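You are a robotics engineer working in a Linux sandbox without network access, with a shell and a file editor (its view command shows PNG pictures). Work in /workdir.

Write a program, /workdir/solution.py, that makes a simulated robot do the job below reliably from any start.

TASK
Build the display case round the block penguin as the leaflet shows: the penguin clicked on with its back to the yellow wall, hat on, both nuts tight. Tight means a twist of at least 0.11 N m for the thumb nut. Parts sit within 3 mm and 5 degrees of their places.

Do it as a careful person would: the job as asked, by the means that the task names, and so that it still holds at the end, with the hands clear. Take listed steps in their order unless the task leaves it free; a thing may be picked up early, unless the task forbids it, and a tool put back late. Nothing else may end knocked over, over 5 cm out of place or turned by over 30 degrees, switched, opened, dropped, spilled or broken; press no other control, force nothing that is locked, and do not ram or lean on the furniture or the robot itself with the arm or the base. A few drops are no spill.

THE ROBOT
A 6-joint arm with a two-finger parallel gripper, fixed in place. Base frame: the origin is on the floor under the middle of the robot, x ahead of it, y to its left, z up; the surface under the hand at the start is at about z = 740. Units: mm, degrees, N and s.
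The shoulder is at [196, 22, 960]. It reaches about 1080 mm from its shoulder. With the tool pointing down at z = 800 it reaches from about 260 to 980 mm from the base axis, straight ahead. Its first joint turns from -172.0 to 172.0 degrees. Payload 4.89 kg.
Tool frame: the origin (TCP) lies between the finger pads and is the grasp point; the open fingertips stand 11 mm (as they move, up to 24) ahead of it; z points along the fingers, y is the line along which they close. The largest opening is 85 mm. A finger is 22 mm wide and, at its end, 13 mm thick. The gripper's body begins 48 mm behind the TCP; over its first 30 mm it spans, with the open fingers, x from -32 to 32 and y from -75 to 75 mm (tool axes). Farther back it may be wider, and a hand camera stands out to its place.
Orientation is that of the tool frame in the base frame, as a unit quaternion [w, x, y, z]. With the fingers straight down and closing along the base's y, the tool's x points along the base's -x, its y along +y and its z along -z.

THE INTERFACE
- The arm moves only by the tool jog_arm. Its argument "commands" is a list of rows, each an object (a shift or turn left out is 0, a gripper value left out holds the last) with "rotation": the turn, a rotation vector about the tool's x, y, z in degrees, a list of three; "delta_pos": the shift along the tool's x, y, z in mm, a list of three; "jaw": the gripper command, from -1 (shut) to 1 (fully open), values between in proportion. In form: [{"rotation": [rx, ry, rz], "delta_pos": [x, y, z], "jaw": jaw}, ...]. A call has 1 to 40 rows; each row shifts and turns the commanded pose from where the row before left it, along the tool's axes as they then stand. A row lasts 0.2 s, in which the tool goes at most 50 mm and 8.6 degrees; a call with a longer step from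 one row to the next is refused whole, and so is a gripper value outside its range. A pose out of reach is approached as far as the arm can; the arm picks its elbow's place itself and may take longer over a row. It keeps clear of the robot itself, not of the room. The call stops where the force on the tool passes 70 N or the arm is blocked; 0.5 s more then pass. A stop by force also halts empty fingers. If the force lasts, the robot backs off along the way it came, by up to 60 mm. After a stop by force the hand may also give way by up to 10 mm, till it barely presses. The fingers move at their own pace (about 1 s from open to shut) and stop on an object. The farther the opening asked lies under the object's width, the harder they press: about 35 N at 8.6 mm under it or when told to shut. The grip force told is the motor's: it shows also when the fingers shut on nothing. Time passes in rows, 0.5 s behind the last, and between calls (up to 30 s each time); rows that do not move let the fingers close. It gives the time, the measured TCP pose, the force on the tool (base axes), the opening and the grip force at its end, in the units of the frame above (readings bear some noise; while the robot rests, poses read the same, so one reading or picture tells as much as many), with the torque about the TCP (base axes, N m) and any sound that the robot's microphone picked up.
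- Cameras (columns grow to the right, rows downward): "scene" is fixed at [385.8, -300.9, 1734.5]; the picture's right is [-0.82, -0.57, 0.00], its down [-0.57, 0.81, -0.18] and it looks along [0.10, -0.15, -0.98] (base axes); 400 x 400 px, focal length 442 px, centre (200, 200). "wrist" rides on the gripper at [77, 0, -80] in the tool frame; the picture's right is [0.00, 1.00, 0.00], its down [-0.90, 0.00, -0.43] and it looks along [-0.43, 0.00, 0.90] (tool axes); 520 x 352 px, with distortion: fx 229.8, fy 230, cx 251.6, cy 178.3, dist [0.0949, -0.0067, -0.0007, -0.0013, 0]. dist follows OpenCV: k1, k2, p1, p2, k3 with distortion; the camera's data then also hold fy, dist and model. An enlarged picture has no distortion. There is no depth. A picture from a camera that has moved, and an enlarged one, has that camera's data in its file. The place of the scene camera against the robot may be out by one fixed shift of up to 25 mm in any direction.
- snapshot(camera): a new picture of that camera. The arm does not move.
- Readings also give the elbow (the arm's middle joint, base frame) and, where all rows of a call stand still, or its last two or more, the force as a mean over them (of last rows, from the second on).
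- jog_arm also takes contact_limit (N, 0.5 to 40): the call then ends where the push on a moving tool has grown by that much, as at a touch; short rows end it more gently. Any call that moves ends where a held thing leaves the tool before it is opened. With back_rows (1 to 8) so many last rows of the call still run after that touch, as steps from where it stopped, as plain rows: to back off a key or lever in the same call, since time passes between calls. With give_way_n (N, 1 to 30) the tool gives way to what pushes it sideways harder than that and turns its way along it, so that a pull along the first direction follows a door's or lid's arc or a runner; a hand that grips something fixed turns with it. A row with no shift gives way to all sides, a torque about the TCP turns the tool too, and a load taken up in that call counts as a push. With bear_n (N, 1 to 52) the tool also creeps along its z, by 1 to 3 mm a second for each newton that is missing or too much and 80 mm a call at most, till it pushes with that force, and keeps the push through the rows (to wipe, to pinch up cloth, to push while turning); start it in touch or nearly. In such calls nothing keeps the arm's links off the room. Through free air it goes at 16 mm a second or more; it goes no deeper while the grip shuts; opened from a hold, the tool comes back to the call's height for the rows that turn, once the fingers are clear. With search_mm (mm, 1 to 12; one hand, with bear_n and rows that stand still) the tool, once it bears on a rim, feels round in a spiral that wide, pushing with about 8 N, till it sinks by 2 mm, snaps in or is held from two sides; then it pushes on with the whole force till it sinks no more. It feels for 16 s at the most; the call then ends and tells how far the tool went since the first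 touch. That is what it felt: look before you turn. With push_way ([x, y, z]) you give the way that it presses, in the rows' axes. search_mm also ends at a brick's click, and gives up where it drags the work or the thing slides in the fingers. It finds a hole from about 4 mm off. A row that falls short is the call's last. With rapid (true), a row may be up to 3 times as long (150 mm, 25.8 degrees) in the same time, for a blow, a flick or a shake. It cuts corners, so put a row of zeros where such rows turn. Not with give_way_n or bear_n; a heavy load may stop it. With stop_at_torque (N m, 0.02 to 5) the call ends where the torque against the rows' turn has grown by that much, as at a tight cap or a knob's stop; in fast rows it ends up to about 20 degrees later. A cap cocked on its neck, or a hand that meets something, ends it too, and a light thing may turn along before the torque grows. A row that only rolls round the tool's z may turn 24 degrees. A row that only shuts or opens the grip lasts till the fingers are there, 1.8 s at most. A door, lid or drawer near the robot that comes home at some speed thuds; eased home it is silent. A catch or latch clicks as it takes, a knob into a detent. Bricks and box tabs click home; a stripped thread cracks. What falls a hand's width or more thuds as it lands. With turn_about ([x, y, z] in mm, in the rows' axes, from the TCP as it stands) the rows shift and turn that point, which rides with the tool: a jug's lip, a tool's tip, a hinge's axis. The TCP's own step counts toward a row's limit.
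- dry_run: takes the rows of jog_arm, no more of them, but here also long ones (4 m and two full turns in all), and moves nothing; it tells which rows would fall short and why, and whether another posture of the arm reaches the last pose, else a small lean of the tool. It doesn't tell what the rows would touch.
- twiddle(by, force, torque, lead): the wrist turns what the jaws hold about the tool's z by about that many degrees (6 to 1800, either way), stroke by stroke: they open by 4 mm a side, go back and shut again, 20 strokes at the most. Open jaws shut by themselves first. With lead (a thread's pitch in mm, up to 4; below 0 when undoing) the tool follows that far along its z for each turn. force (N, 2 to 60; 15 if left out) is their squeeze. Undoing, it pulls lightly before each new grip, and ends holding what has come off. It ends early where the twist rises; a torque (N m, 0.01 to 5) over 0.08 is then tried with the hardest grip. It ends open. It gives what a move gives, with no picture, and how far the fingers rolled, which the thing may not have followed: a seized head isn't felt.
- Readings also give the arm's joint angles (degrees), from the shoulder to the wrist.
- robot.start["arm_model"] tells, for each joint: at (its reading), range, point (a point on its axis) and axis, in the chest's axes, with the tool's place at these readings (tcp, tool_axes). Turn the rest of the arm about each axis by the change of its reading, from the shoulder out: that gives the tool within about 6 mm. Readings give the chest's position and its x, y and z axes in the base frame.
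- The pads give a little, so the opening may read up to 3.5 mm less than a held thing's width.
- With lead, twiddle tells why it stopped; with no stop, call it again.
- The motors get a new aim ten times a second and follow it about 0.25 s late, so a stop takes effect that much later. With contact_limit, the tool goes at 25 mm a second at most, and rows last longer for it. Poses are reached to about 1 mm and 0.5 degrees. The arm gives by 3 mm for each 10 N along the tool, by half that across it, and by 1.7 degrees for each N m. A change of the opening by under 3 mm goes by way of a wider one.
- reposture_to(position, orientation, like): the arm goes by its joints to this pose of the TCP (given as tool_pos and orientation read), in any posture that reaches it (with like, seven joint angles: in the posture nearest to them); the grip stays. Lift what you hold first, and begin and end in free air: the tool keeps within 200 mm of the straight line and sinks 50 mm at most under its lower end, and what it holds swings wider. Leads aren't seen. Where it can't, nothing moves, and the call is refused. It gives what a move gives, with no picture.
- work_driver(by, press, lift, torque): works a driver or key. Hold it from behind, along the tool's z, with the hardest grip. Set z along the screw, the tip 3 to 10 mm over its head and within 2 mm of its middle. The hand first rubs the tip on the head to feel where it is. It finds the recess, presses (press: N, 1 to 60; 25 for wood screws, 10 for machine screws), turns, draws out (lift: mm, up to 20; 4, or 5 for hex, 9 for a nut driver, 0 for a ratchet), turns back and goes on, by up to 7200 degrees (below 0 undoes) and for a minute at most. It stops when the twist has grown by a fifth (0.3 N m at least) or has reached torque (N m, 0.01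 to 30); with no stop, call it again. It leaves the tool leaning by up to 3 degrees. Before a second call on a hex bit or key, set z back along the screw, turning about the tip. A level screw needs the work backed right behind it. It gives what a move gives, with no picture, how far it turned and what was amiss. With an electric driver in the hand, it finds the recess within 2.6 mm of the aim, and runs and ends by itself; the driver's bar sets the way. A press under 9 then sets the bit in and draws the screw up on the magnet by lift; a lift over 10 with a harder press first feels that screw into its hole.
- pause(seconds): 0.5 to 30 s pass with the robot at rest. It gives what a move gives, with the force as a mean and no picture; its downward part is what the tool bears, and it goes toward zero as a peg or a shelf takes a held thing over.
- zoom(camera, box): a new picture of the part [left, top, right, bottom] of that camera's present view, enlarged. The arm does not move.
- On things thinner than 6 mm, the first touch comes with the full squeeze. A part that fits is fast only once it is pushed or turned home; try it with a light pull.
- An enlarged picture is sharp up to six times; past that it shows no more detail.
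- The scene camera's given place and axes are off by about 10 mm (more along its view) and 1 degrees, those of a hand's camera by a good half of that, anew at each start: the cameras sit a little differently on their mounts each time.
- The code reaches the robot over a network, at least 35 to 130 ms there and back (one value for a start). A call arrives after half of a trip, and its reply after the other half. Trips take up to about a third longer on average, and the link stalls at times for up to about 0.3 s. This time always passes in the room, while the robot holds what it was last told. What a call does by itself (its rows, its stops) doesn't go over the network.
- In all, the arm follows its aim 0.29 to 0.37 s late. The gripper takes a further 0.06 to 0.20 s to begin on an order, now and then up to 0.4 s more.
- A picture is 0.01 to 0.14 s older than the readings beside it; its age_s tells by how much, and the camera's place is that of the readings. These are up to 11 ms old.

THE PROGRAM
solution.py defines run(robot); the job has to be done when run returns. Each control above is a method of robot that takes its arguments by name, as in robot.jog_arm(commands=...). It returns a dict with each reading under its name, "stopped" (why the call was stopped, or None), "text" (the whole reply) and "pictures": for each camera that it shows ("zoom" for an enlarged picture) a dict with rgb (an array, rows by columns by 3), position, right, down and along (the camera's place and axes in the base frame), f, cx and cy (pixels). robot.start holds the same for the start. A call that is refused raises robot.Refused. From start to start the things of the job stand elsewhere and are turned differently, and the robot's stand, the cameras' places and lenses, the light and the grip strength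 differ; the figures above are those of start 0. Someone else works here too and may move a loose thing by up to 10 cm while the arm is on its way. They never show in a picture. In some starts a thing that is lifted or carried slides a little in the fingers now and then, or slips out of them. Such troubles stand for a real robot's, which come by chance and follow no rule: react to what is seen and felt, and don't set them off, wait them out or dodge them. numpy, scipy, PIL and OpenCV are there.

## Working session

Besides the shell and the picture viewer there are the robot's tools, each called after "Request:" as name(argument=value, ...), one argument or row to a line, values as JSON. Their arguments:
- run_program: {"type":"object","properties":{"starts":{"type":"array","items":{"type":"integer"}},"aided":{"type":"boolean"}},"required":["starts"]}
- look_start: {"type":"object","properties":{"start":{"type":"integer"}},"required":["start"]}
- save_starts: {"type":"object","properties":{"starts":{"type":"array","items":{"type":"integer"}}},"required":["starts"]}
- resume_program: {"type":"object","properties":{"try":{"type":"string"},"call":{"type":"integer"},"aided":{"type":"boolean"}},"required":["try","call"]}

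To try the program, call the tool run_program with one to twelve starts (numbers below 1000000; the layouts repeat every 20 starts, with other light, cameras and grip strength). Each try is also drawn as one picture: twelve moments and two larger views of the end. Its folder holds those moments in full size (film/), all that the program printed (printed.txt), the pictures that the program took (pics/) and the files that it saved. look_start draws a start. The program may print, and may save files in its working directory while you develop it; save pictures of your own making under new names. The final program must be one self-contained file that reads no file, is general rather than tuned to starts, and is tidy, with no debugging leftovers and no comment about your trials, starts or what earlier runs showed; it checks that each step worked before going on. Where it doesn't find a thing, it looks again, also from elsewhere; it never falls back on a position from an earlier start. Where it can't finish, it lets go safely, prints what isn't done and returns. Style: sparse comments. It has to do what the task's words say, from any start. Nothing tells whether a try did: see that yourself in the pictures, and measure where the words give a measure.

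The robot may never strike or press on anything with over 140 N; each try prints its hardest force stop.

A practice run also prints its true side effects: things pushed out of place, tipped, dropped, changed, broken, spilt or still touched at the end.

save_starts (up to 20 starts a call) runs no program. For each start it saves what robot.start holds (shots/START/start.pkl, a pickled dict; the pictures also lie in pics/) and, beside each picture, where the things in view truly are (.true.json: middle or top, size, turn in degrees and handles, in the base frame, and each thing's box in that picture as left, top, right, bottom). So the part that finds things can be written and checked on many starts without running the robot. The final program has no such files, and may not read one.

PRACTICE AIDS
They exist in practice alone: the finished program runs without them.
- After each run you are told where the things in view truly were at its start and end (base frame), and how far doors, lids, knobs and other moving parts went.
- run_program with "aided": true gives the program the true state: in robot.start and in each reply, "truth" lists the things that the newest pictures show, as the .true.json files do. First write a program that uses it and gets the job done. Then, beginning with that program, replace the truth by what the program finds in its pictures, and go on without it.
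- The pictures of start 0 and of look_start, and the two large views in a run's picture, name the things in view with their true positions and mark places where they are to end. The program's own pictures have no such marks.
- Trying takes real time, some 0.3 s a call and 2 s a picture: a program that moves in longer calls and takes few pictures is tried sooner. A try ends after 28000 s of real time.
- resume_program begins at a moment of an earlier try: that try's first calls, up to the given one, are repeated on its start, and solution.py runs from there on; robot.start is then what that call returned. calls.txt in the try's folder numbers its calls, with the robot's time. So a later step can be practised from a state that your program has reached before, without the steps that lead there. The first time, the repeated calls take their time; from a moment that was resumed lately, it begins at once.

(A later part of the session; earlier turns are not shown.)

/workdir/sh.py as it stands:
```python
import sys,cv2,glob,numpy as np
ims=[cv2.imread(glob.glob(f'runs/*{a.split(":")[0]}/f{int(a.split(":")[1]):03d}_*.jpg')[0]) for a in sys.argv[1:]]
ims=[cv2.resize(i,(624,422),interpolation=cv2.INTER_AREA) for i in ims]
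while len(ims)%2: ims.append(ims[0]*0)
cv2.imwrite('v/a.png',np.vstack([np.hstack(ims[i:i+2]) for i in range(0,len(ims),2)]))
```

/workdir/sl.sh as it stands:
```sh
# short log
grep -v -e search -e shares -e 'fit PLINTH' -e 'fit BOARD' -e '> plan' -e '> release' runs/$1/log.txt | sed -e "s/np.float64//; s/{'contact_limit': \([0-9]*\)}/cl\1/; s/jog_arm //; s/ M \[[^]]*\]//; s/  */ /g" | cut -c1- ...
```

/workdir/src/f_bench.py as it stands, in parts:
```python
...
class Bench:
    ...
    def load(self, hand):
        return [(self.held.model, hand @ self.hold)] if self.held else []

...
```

```bash
cd /workdir && grep -A16 -m1 Traceback runs/042_start78/log.txt | cut -c1-170 | tail -12; sh sl.sh 042_start78 190 | sed -n '/left the tool/,$p' | grep -v -e "> " -e '^ ' -e Trace | head -24; echo; sh sl.sh 042_start70 200 | sed -n '/> examine left nut/,$p' | grep -v -e "{} -> None" -e "> " | head -50
```

```text
    fit = self.best_of(part, [(0, fit.T)] + found[:3], views)
  File "solution.py", line 1082, in best_of
    fits.append(self.measure(part, self.variants(part.model, T), views, True))
                ~~~~~~~~~~~~^^^^^^^^^^^^^^^^^^^^^^^^^^^^^^^^^^^^^^^^^^^^^^^^^
  File "solution.py", line 1811, in outer
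    try: f = inner(self, *a, **k)
             ~~~~~^^^^^^^^^^^^^^^
  File "solution.py", line 1064, in measure
    flat = self.rest(model, fit.T)
  File "solution.py", line 1037, in rest
    propped = np.degrees(BOARD_THICK / 2 / model.half[np.abs(T[2, :3]) < 0.5].max())
                                           ~~~~~~~~~~~~~~~~~~~~~~~~~~~~~~~~~~~~~~^^
[144 306s] < FAILED insert stopped in row 7: the held thing left the tool; the commanded pose is now the measured one
[153 318s] f050 measure POST v [42, 43, 44] 0.90 n735 d [ 2.5 2. 0.2 1.8 -6.2 3.2] at [ 272.7 -466.7 755.9] yaw 116.9 tilt 89.7 ERR [ 0.1 0.1 -0.8] low -1.4 yaw 25 tilt 90
[153 318s] f051 measure POST v [42, 43, 44] 0.89 n763 d [ 2.6 -0.8 1. -3.3 -2.5 84.2] at [ 187.8 -519.5 756.4] yaw -58.3 tilt 89.8 ERR [ 0.4 -0.2 -0.8] low -1.7 yaw 30 tilt 90
[153 318s] f052 measure POST v [42, 43, 44] 0.88 n809 d [ -2.9 0.8 -5.8 -1.8 -15.1 -7.3] at [ 187.8 -519.6 756.5] yaw 122.6 tilt 89.9 ERR [ 0.3 -0.3 -0.4] low -1.5 yaw 31 tilt 90
[153 318s] f053 measure POST v [42, 43, 44] 0.89 n794 d [-14.9 -2.4 -0.9 -1.2 7. 6. ] at [ 273. -467.1 755.9] yaw 118.3 tilt 89.7 ERR [ 0.4 -0.3 -0.8] low -1.9 yaw 26 tilt 90
[159 344s] f054 measure POST v [45, 46] 0.89 n460 d [-0.1 0.9 0.1 0.1 -0.3 -5.9] at [ 272.5 -466.4 755.7] yaw 92.5 tilt 90.0 ERR [-0.1 0.3 -1.3] low -1.2 yaw 1 tilt 90
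[159 344s] < hunt cpu 20.4
[168 357s] plinth [ 350. -421. 747.] 39 0 ERR [-0.2 0.3 -0.6] low -1.3 yaw 0 tilt 0
[168 357s] lid [ 323. -624. 745.] 47 0 ERR [ 0.1 -1.4 -2.7] low -3.2 yaw 0 tilt 0
[168 357s] left nut [ 531. -469. 747.] 16 0 ERR [ 0.8 -1.4 -0.6] low -0.7 yaw -3 tilt 0
[168 357s] right nut [ 486. -360. 746.] -3 0 ERR [ 1.3 0.5 -1.8] low -1.9 yaw -5 tilt 0
[168 357s] grasp merit 4.1 open 36 at [21. 0. 77.] lean 67
[172 370s] f055 fit POST v [50] 0.99 n206 d [-0. 0.2 -0.3 0.1 0. 0. ] at [ 272.6 -466.1 755.7] yaw 80.3 tilt 90.0 ERR [ 0.1 0.6 -1.3] low -1.2 yaw -12 tilt 90
[175 375s] f056 fit POST v [51] 0.96 n183 d [ 0.3 0. -0.6 -0.2 -0. -0. ] at [ 272.2 -465.4 755.9] yaw -67.6 tilt 90.0 ERR [ 0.7 0.3 -1.1] low -1.1 yaw -10 tilt 90
[177 381s] < FAILED insert stopped in row 9: the held thing left the tool; the commanded pose is now the measured one
[186 393s] f057 measure POST v [52, 53, 54] 0.83 n693 d [10.5 2.5 -4. -1.4 -2.3 85.3] at [ 147.2 -579.7 748. ] yaw 40.9 tilt 89.9 ERR [ 1.5 0.1 -1. ] low -1.7 yaw -0 tilt 90
[186 393s] f058 measure POST v [52, 53, 54] 0.83 n692 d [ 4. -2.2 -2.5 0.1 3.8 4.8] at [ 81.8 -504.1 747.9] yaw -139.6 tilt 90.0 ERR [ 1.5 0.1 -1. ] low -1.7 yaw -1 tilt 90
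[186 393s] f059 measure POST v [52, 53, 54] 0.83 n693 d [10.3 1.8 15.7 -0.5 -0.9 -4.8] at [ 147.2 -579.7 748. ] yaw -140.2 tilt 89.9 ERR [ 1.5 0.1 -1. ] low -1.7 yaw -1 tilt 90
[186 393s] f060 measure POST v [52, 53, 54] 0.60 n498 d [10. -2.8 3.1 -1. -0.7 4.6] at [ 98.7 -523.6 748. ] yaw -139.2 tilt 90.0 ERR [ 18.5 -19.4 -0.9] low -1.5 yaw -0 tilt 90
[186 393s] f061 measure POST v [52, 53, 54] 0.82 n685 d [-2.7 4. 1. 1.6 2.7 3.3] at [ 147.2 -579.7 748.1] yaw 40.9 tilt 89.9 ERR [ 1.5 0.1 -1. ] low -1.7 yaw -0 tilt 90
[186 393s] f062 measure POST v [52, 53, 54] 0.83 n688 d [-7.5 4.9 0.9 9.5 1.1 -2.5] at [ 147.2 -579.6 748. ] yaw 40.9 tilt 89.9 ERR [ 1.5 0.2 -1. ] low -1.7 yaw -0 tilt 90
[186 393s] f063 measure POST v [52, 53, 54] 0.83 n689 d [10.2 1.6 -5.7 6.5 -1.7 -0.5] at [ 147.2 -579.6 748. ] yaw 40.9 tilt 89.9 ERR [ 1.5 0.1 -1.1] low -1.8 yaw -0 tilt 90
[186 393s] f064 measure POST v [52, 53, 54] 0.83 n688 d [-5.5 -5.8 -1.8 -4.4 2.1 9.8] at [ 147.2 -579.7 748. ] yaw 40.9 tilt 89.9 ERR [ 1.5 0.1 -1. ] low -1.7 yaw -0 tilt 90
[186 393s] f065 measure POST v [52, 53, 54] 0.83 n689 d [-4.7 2.3 2.3 6.8 2.1 -1.8] at [ 147.2 -579.7 748.1] yaw 40.9 tilt 89.9 ERR [ 1.5 0.1 -1. ] low -1.7 yaw -0 tilt 90

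[348 702s] f117 measure NUT v [96, 97] 0.92 n202 d [-1.5 0.8 -3. -0. 0. -1.5] at [ 353.8 -530.8 746.3] yaw 3.2 tilt 0.0 ERR [-0.2 0.2 -1.7] low -1.7 yaw -1 tilt 0
[348 702s] grasp merit 7.3 open 40 at [ 0. 0. 28.] lean 0
[348 702s] < plan cpu 22.4
[352 737s] f118 fit NUT v [98] 0.92 n100 d [ 0.1 0.4 0. -0. 0. 0. ] at [ 353.9 -530.4 746.3] yaw 3.2 tilt 0.0 ERR [-0.1 0.6 -1.7] low -1.7 yaw -1 tilt 0
[355 741s] f119 fit NUT v [99] 0.96 n66 d [ 0.2 -0.3 0. 0. 0. 0. ] at [ 353.2 -530.6 746.6] yaw 3.3 tilt 0.1 ERR [ 0.2 0.4 -1.4] low -1.4 yaw 6 tilt 0
[360 753s] f120 check_hold NUT v [100] 1.00 n69 d [-0. -0. 0.1 0. 0. -0. ] at [ 479.8 -445.7 908. ] yaw 165.1 tilt 0.4 ERR [-0.2 0.3 -1. ] low -1.1 yaw 7 tilt 0
[360 753s] f121 fit CLOSED v [100] 0.75 n128 d [-0.2 0.2 -0. 0. -0. -0.1] at [ 480.6 -509. 746.2] yaw -134.7 tilt 0.0 ERR [-0.4 0. 4.7] low -1.8 yaw 0 tilt 0
[362 756s] f122 check_hold NUT v [101] 1.00 n69 d [-0. -0. 0.1 0. 0. -0. ] at [ 480.9 -442.6 886.9] yaw 165.6 tilt 0.2 ERR [-0.2 0.4 -1.1] low -1.1 yaw 7 tilt 0
[362 756s] f123 fit CLOSED v [101] 0.64 n98 d [ 0.1 -0.2 -0. 0. -0. 0.1] at [ 480.4 -508.9 746.2] yaw -134.6 tilt 0.0 ERR [-0.6 0.1 4.7] low -1.8 yaw 0 tilt 0
[362 756s] f124 fit CLOSED v [101] 0.55 n86 d [-0.7 -0.3 -0. 0. -0. 0.1] at [ 480.9 -508.3 746.2] yaw -134.6 tilt 0.0 ERR [-0.1 0.7 4.7] low -1.8 yaw 0 tilt 0
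[364 758s] f125 check_hold NUT v [102] 0.97 n67 d [ 0. -0. 0.1 0. 0. -0. ] at [ 480.4 -444.8 885.8] yaw 165.1 tilt 0.4 ERR [-0.6 0.3 -1.2] low -1.3 yaw 7 tilt 0
[364 758s] f126 fit CLOSED v [102] 0.61 n94 d [ 0.1 0.1 -0. 0. -0. 0. ] at [ 480.4 -509. 746.2] yaw -134.6 tilt 0.0 ERR [-0.6 -0. 4.7] low -1.8 yaw 0 tilt 0
[364 758s] f127 fit CLOSED v [102] 0.62 n96 d [ 0.1 0.1 -0. 0. -0. 0. ] at [ 480.4 -509.1 746.2] yaw -134.6 tilt 0.0 ERR [-0.6 -0.1 4.7] low -1.8 yaw 0 tilt 0
[366 760s] f128 check_hold NUT v [103] 0.99 n68 d [-0. -0. 0. 0. 0. -0.] at [ 479.6 -443.4 885.7] yaw 165.6 tilt 0.2 ERR [-0.4 0.6 -1.3] low -1.4 yaw 7 tilt 0
[366 760s] f129 fit CLOSED v [103] 0.63 n96 d [-0.1 -0.1 -0. 0. -0. 0. ] at [ 480.4 -508.9 746.2] yaw -134.6 tilt 0.0 ERR [-0.6 0.1 4.7] low -1.8 yaw 0 tilt 0
[366 760s] f130 fit CLOSED v [103] 0.57 n89 d [-0.7 -0.1 -0. 0. -0. -0.1] at [ 480.8 -508.5 746.2] yaw -134.6 tilt 0.0 ERR [-0.2 0.5 4.7] low -1.8 yaw 0 tilt 0
[371 767s] f131 check_hold NUT v [104] 1.00 n69 d [ 0. -0. -0. 0. 0. -0.] at [ 480.2 -442.5 884.4] yaw 165.6 tilt 0.2 ERR [ 0.2 0.5 -1.6] low -1.7 yaw 7 tilt 0
[371 767s] f132 fit CLOSED v [104] 0.64 n98 d [-0.1 0.1 -0. 0. -0. 0. ] at [ 480.5 -509. 746.2] yaw -134.6 tilt 0.0 ERR [-0.5 0. 4.7] low -1.8 yaw 0 tilt 0
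[371 767s] f133 fit CLOSED v [104] 0.56 n87 d [-0.9 0.1 -0. 0. -0. -0.1] at [ 481.1 -508.3 746.2] yaw -134.6 tilt 0.0 ERR [0.1 0.7 4.7] low -1.8 yaw 0 tilt 0
[373 769s] f134 check_hold NUT v [105] 1.00 n69 d [ 0. 0. 0. 0. 0. -0.] at [ 479.8 -443.6 885.6] yaw 165.1 tilt 0.4 ERR [-0.2 0.4 -1.4] low -1.5 yaw 7 tilt 0
[373 769s] f135 fit CLOSED v [105] 0.65 n99 d [ 0.2 0. -0. 0. -0. -0. ] at [ 480.5 -509.1 746.2] yaw -134.6 tilt 0.0 ERR [-0.5 -0.1 4.7] low -1.8 yaw 0 tilt 0
[373 769s] f136 fit CLOSED v [105] 0.64 n97 d [ 0.2 0. -0. 0. -0. -0. ] at [ 480.4 -509.1 746.2] yaw -134.6 tilt 0.0 ERR [-0.6 -0.1 4.7] low -1.8 yaw 0 tilt 0
[376 795s] < FAILED tighten the left nut did not get tight
[383 805s] f137 measure NUT v [106, 107] 0.08 n18 d [ 0.1 -2.2 1.2 1.3 0.2 -0.1] at [ 478.3 -442.6 872.4] yaw -134.7 tilt 1.3 ERR [ 62.2 12.5 120.4] low 128.2 yaw -1 tilt 90
[383 805s] f138 measure NUT v [106, 107] 0.13 n36 d [ -5.6 -6.7 14.6 -178.5 -0.4 -1.7] at [ 477.2 -433.7 886.8] yaw -134.5 tilt 2.9 ERR [ 61.4 21. 120.8] low 128.3 yaw -1 tilt 90
[383 805s] f139 measure NUT v [106, 107] 0.18 n50 d [ -3.6 9.1 9.4 0.6 -122.6 100.1] at [ 470.1 -418.7 884.2] yaw 1.1 tilt 5.4 ERR [ 54.4 35.7 118.2] low 125.2 yaw 0 tilt 90
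[383 805s] f140 measure NUT v [106, 107] 0.21 n56 d [ 2.5 -1.5 16.9 81.3 1.7 -23.5] at [ 466.9 -424.9 880.8] yaw 0.2 tilt 5.1 ERR [ 50.4 30.5 114.9] low 121.9 yaw -1 tilt 90
[383 805s] f141 measure NUT v [106, 107] 0.17 n46 d [ 6.8 7.6 8.3 88.1 11.9 -8.7] at [ 470. -418.6 884.1] yaw 1.1 tilt 5.0 ERR [ 54.3 35.8 118.1] low 125.1 yaw 0 tilt 90
[383 805s] < examine cpu 9.1
[392 824s] f142 measure NUT v [108, 109, 110] 0.91 n327 d [-0.4 1.3 -0.8 9.4 3.3 -0.1] at [ 410.7 -450.3 756.1] yaw 45.7 tilt 88.2 ERR [-0.2 -0.2 -2.7] low 1.1 yaw -0 tilt 90
[392 824s] f143 measure NUT v [108, 109, 110] 0.97 n333 d [ 1.3 0.1 16.6 169.9 14.7 -9.3] at [ 410.5 -450.1 757.2] yaw -134.4 tilt 90.0 ERR [-0.5 0. -1.8] low 2.0 yaw -0 tilt 90
[392 824s] f144 measure NUT v [108, 109, 110] 0.90 n325 d [ 0.2 0.1 16.8 172.6 -0.8 1.3] at [ 410.7 -450.3 756. ] yaw -133.3 tilt 88.1 ERR [-0.2 -0.1 -2.7] low 1.0 yaw 1 tilt 90
[392 824s] f145 measure NUT v [108, 109, 110] 0.97 n336 d [ 4.1 1.6 -0.5 3.5 -24.6 -3.6] at [ 410.5 -450.1 757.2] yaw 45.7 tilt 90.0 ERR [-0.5 0. -1.8] low 2.0 yaw -0 tilt 90
[398 850s] f146 measure NUT v [111, 112] 0.95 n243 d [ 0.1 -0.2 0. 0. 0.9 -0. ] at [ 410.6 -450. 757. ] yaw 46.6 tilt 90.0 ERR [-0.3 0.2 -2. ] low 1.8 yaw 1 tilt 90
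[398 850s] < hunt cpu 18.9
[398 850s] grasp merit 4.3 open 40 at [18. 0. -4.] lean 135
[398 850s] < plan cpu 27.3
[402 891s] f147 fit NUT v [113] 0.99 n128 d [-0. -0.2 0. -0. 0. 0. ] at [ 410.7 -449.9 757. ] yaw 142.2 tilt 90.0 ERR [-0.2 0.3 -2. ] low 1.8 yaw 6 tilt 90
[405 895s] f148 fit NUT v [114] 0.94 n82 d [ 1.1 -0.1 1.1 0. -0. 0. ] at [ 410.9 -449.4 757.7] yaw 104.6 tilt 89.8 ERR [-0. 0.8 -1.3] low 2.5 yaw -2 tilt 90
[410 916s] f149 check_hold NUT v [115] 0.89 n79 d [-5.1 -0.2 0.1 -0. 0. 0. ] at [ 404.7 -707.1 803.9] yaw -91.0 tilt 90.0 ERR [-0.3 0.8 -5.1] low -1.3 yaw 6 tilt 87
[420 938s] f150 measure NUT v [116, 117] 0.94 n242 d [-0.1 -0.9 1. 0.1 0. -0. ] at [ 401.9 -707.3 757.3] yaw -35.7 tilt 90.0 ERR [-0.1 0.4 -1.7] low 2.1 yaw 7 tilt 90
[420 938s] grasp merit 0.3 open 40 at [18. 0. 25.] lean 56
[424 955s] f151 fit NUT v [118] 0.89 n97 d [-0. 0.1 0.5 0.1 -0. -0. ] at [ 401.4 -707.2 757.3] yaw 1.7 tilt 90.0 ERR [-0.6 0.5 -1.7] low 2.1 yaw -0 tilt 90
[427 959s] f152 fit NUT v [119] 0.74 n52 d [ 0.3 0. -0.4 0. 0. -0. ] at [ 401.3 -706.4 757.6] yaw 79.2 tilt 90.0 ERR [-0.7 0.3 -1.4] low 2.4 yaw 2 tilt 90
[431 972s] < FAILED set_down stopped in row 12: the held thing left the tool; the commanded pose is now the measured one
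[441 988s] f153 measure NUT v [120, 121, 122] 0.85 n352 d [ -0.3 9.8 8.8 79.6 -55.2 57.2] at [ 364.1 -702.7 760.3] yaw -0.2 tilt 0.0 ERR [ 0.1 1.3 -1.7] low -1.8 yaw 7 tilt 180
[441 988s] f154 measure NUT v [120, 121, 122] 0.84 n351 d [ 2.7 8.5 9.3 85.2 71.7 -83.7] at [ 364.2 -702.7 760.3] yaw -0.1 tilt 0.0 ERR [ 0.2 1.3 -1.7] low -1.8 yaw 7 tilt 180
[441 988s] f155 measure NUT v [120, 121, 122] 0.85 n354 d [ -3.1 6.5 9.9 109.6 -10.6 41.2] at [ 364.1 -702.7 760.3] yaw -0.2 tilt 0.0 ERR [ 0.1 1.3 -1.7] low -1.8 yaw 7 tilt 180
[441 988s] f156 measure NUT v [120, 121, 122] 0.84 n351 d [ 2.6 3.8 15.4 152.9 3.9 -34.3] at [ 364.1 -702.7 760.3] yaw -0.2 tilt 0.0 ERR [ 0.1 1.3 -1.7] low -1.8 yaw 7 tilt 180
[447 1012s] f157 measure NUT v [123, 124] 0.84 n234 d [ 0. 0.2 -0.3 -0. 0. 0.2] at [ 364.1 -702.9 760.6] yaw -0.5 tilt 0.0 ERR [ 0.1 1.1 -1.4] low -1.5 yaw 7 tilt 180
```

```bash
cd /workdir && sh sl.sh 042_start70 260 | grep -E '^\[(36[6-9]|37[0-9]) ' | grep -v -e " fit " -e check_hold; echo; sh sl.sh 042_start70 170 | grep -B12 -m1 "plinth has moved" | grep -v "> "; echo; sh sl.sh 042_start78 170 | grep -B6 -m1 Traceback;  python3 sh.py 042_start70:130 042_start70:136 042_start78:57 042_start78:58
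```

```text
[367 763s] cl4 -> TOUCH [479.2, -443.9, 909.2] F [0.0, -0.5, -0.1] w 21.2 30.0 
[368 764s] cl8 -> TOUCH [479.2, -444.0, 909.2] F [0.3, 0.1, 1.1] w 21.2 29.6 
[374 772s] cl4 -> TOUCH [480.2, -443.9, 903.8] F [0.7, 3.7, -3.7] w 21.2 29.7 
[374 772s] > tighten left nut
[375 793s] twiddle {'by': 1200, 'force': 15, 'torque': 0.17, 'lead': 1.5} -> the grip shut on nothing [475.1, -443.8, 906.7] F [0.16, -0.01, 0.59] w 0.0 24.4 {'heard': 'thud', 'fingers rolled': 150.0, 'strokes': 2}
[376 795s] < FAILED tighten the left nut did not get tight
[376 795s] > recover left nut
[377 798s] > examine left nut
[379 801s] {} -> None [492.7, -453.4, 972.4] F [-0.17, 0.11, 0.24] w 85.0 0.1 

[581 1536s] f183 fit NUT v [156] 0.99 n108 d [ 0.1 -0.3 -0. -0. 0. -0. ] at [ 629.2 -490.8 746.9] yaw -13.2 tilt 0.0 ERR [ 0.2 0.2 -1.1] low -1.1 yaw 7 tilt 0
[584 1540s] f184 fit NUT v [157] 0.99 n69 d [-0.2 -0.2 0. 0. 0. -0. ] at [ 628.6 -490.2 746.8] yaw -13.5 tilt 0.4 ERR [-0.4 0.7 -1.2] low -1.3 yaw 7 tilt 1
[589 1552s] f185 check_hold NUT v [158] 1.00 n70 d [-0.1 0. -2.2 0. 0. 0. ] at [ 415.1 -509.3 906.8] yaw -134.4 tilt 0.1 ERR [-0.9 0.8 -1.2] low -1.3 yaw -7 tilt 0
[589 1552s] f186 fit CLOSED v [158] 0.63 n122 d [ 0.1 -0.3 -0. 0. -0. 0. ] at [ 480.3 -508.4 746.2] yaw -134.7 tilt 0.0 ERR [-0.7 0.6 4.7] low -1.8 yaw 0 tilt 0
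[589 1552s] f187 fit CLOSED v [158] 0.63 n122 d [ 0.1 -0.3 -0. 0. -0. 0. ] at [ 480.3 -508.4 746.2] yaw -134.7 tilt 0.0 ERR [-0.7 0.6 4.7] low -1.8 yaw 0 tilt 0
[591 1556s] f188 check_hold NUT v [159] 0.99 n69 d [-0. -0. 0. 0. 0. -0.] at [ 416.2 -510.1 885.1] yaw -134.9 tilt 0.1 ERR [-0.8 0.9 -0.9] low -1.0 yaw 7 tilt 0
[591 1556s] f189 fit CLOSED v [159] 0.49 n85 d [ 0.1 -0.1 -0. 0. -0. -0. ] at [ 480.2 -508.4 746.2] yaw -134.7 tilt 0.0 ERR [-0.8 0.6 4.7] low -1.8 yaw 0 tilt 0
[591 1556s] f190 fit CLOSED v [159] 0.50 n86 d [ 0.1 -0.1 -0. 0. -0. 0. ] at [ 480.2 -508.4 746.2] yaw -134.7 tilt 0.0 ERR [-0.8 0.6 4.7] low -1.8 yaw 0 tilt 0
[591 1556s] < FAILED insert the plinth has moved

[276 598s] < plan cpu 7.1
[276 598s] > loose_grip right post
[276 598s] > swap right post
[276 598s] > recover right post
[276 598s] > examine right post
[282 615s] f077 measure POST v [85, 86] 0.50 n306 d [-1.9 -0.3 7.5 0.2 -1.2 -0.8] at [ 140.4 -575.7 748.2] yaw 44.9 tilt 88.8 ERR [ 0.8 -0.4 0.2] low -3.9 yaw 4 tilt 90
[282 615s] CRASH Traceback (most recent call last):
```

View /workdir/v/a.png

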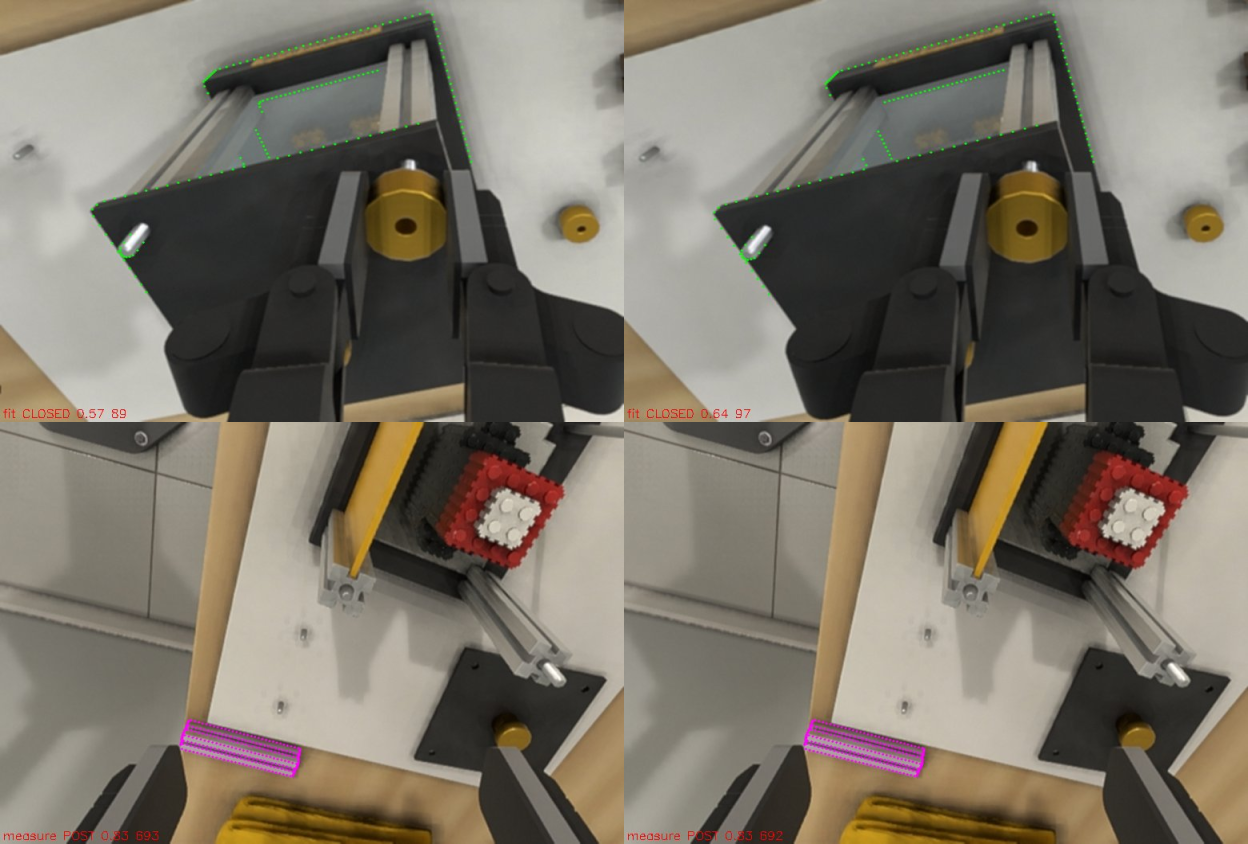

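```bash
cd /workdir && for d in runs/04[02]_*; do awk -v d=$d '/> insert (left|right) nut/{on=1;s=""} on&&/TOUCH/{s=s" | "$0} /> tighten/{if(on)print substr(d,15), s; on=0}' $d/log.txt | sed -e "s/\[[0-9]* [0-9]*s\] *jog_arm {'contact_limit': \([0-9]*\)} -> TOUCH \[[-0-9.]*, [-0-9.]*, \([0-9.]*\)\]/cl\1 z\2/g; s/ M \[[^]]*\]//g; s/ w [0-9.]* [0-9.]* //g"; done | cut -c1-200; ls runs/042_start70/v10[45].pkl; python3 - <<'EOF'
import pickle
for k in (103,104,105):
    d=pickle.load(open(f'/workdir/runs/042_start70/v{k}.pkl','rb'))
    print(k,d['at'][:3,3].round(1),[(t['name'][-6:],t['centre'],t['tilt']) for t in d['truth'] if t['name'] in('thumb nut','case plinth','corner post')])
EOF
```

```text
63  | cl4 z904.9 F [0.8, -0.2, 0.0]
63  | cl4 z903.3 F [1.4, 1.2, -2.8]
64 
64  | cl4 z904.5 F [-0.1, 0.4, 0.4]
65  | cl4 z904.3 F [-0.6, 0.4, 0.3]
65  | cl4 z904.0 F [0.9, 0.0, 0.5]
66 
66  | cl4 z911.3 F [0.3, 0.3, 0.4] | cl8 z906.9 F [0.1, 0.2, 0.9]
67  | cl4 z904.3 F [-2.2, 1.5, -1.0]
67  | cl4 z903.1 F [-0.4, 0.4, -0.6]
68  | cl4 z909.0 F [-1.0, -0.2, -0.3]
68  | cl4 z911.3 F [-1.0, 0.6, 0.6] | cl8 z910.9 F [-1.8, -0.2, 0.7] | cl4 z911.9 F [0.0, -0.1, -0.1]
69  | cl4 z904.4 F [-0.5, -0.3, 0.1]
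69  | cl4 z908.2 F [-1.5, 1.0, -1.1]
70  | cl4 z909.2 F [0.0, -0.5, -0.1] | cl8 z909.2 F [0.3, 0.1, 1.1] | cl4 z903.8 F [0.7, 3.7, -3.7]
70  | cl4 z904.5 F [0.5, -0.9, -0.4]
70  | cl4 z906.8 F [0.2, 0.7, 0.9]
71  | cl4 z907.1 F [-0.6, -0.5, 0.4] | cl8 z907.1 F [0.0, 0.6, 1.4] | cl4 z907.2 F [0.2, -0.6, 0.1] | cl8 z907.2 F [0.4, 0.1, 2.1] | cl4 z907.2 F [0.1, 0.6, 0.5] | cl8 z907.2 F [0.3, -0.2, 0.0] | cl4 
71  | cl4 z909.1 F [0.3, 0.2, 0.5] | cl8 z908.6 F [-0.2, 0.3, 0.7] | cl4 z903.7 F [-0.3, 4.2, 0.4]
72  | cl4 z905.4 F [-0.3, 0.8, -0.3]
72  | cl4 z907.0 F [-0.2, 0.0, 0.6]
73  | cl4 z903.5 F [0.7, 0.0, -0.9]
73  | cl4 z904.7 F [0.6, 0.7, 0.0]
74  | cl4 z912.5 F [-0.6, 0.4, 0.0] | cl8 z912.5 F [-0.4, -0.5, 0.7] | cl4 z907.5 F [-0.3, 0.8, 0.3]
74  | cl4 z910.4 F [0.6, 0.6, 0.4] | cl8 z910.4 F [-0.2, 0.6, 0.1] | cl4 z905.4 F [-0.1, 0.9, -0.7]
75  | cl4 z904.0 F [3.8, 0.9, -0.1]
75  | cl4 z908.5 F [-0.5, 0.7, 0.4] | cl8 z904.1 F [0.9, -0.4, 1.0]
76  | cl4 z909.6 F [-0.1, 0.5, 0.4] | cl8 z904.5 F [0.2, 0.0, -0.2]
76  | cl4 z908.4 F [-0.2, 0.2, -0.7]
77  | cl4 z903.6 F [0.5, 2.5, 0.8]
77  | cl4 z904.5 F [-0.5, 0.3, 0.5]
79  | cl4 z903.5 F [-0.9, -0.6, 0.5]
79  | cl4 z904.3 F [-0.3, -1.3, 0.5]
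80  | cl4 z906.8 F [0.9, 0.2, 0.5]
80  | cl4 z904.7 F [-0.8, -0.5, -0.2]
runs/042_start70/v104.pkl
runs/042_start70/v105.pkl
103 [ 479.8 -444.1  913.1] [('plinth', [481.0, -509.0, 815.0], 0), ('r post', [481.0, -444.0, 818.0], 0), ('r post', [416.0, -510.0, 818.0], 0), ('mb nut', [480.0, -444.0, 894.0], 0), ('mb nut', [629.0, -491.0, 755.0], 0)]
104 [ 479.9 -443.1  911.8] [('plinth', [481.0, -509.0, 815.0], 0), ('r post', [481.0, -444.0, 818.0], 0), ('r post', [416.0, -510.0, 818.0], 0), ('mb nut', [480.0, -443.0, 893.0], 0), ('mb nut', [629.0, -491.0, 755.0], 0)]
105 [ 479.9 -444.   912.8] [('plinth', [481.0, -509.0, 815.0], 0), ('r post', [481.0, -444.0, 818.0], 0), ('r post', [416.0, -510.0, 818.0], 0), ('mb nut', [480.0, -444.0, 894.0], 0), ('mb nut', [629.0, -491.0, 755.0], 0)]
```

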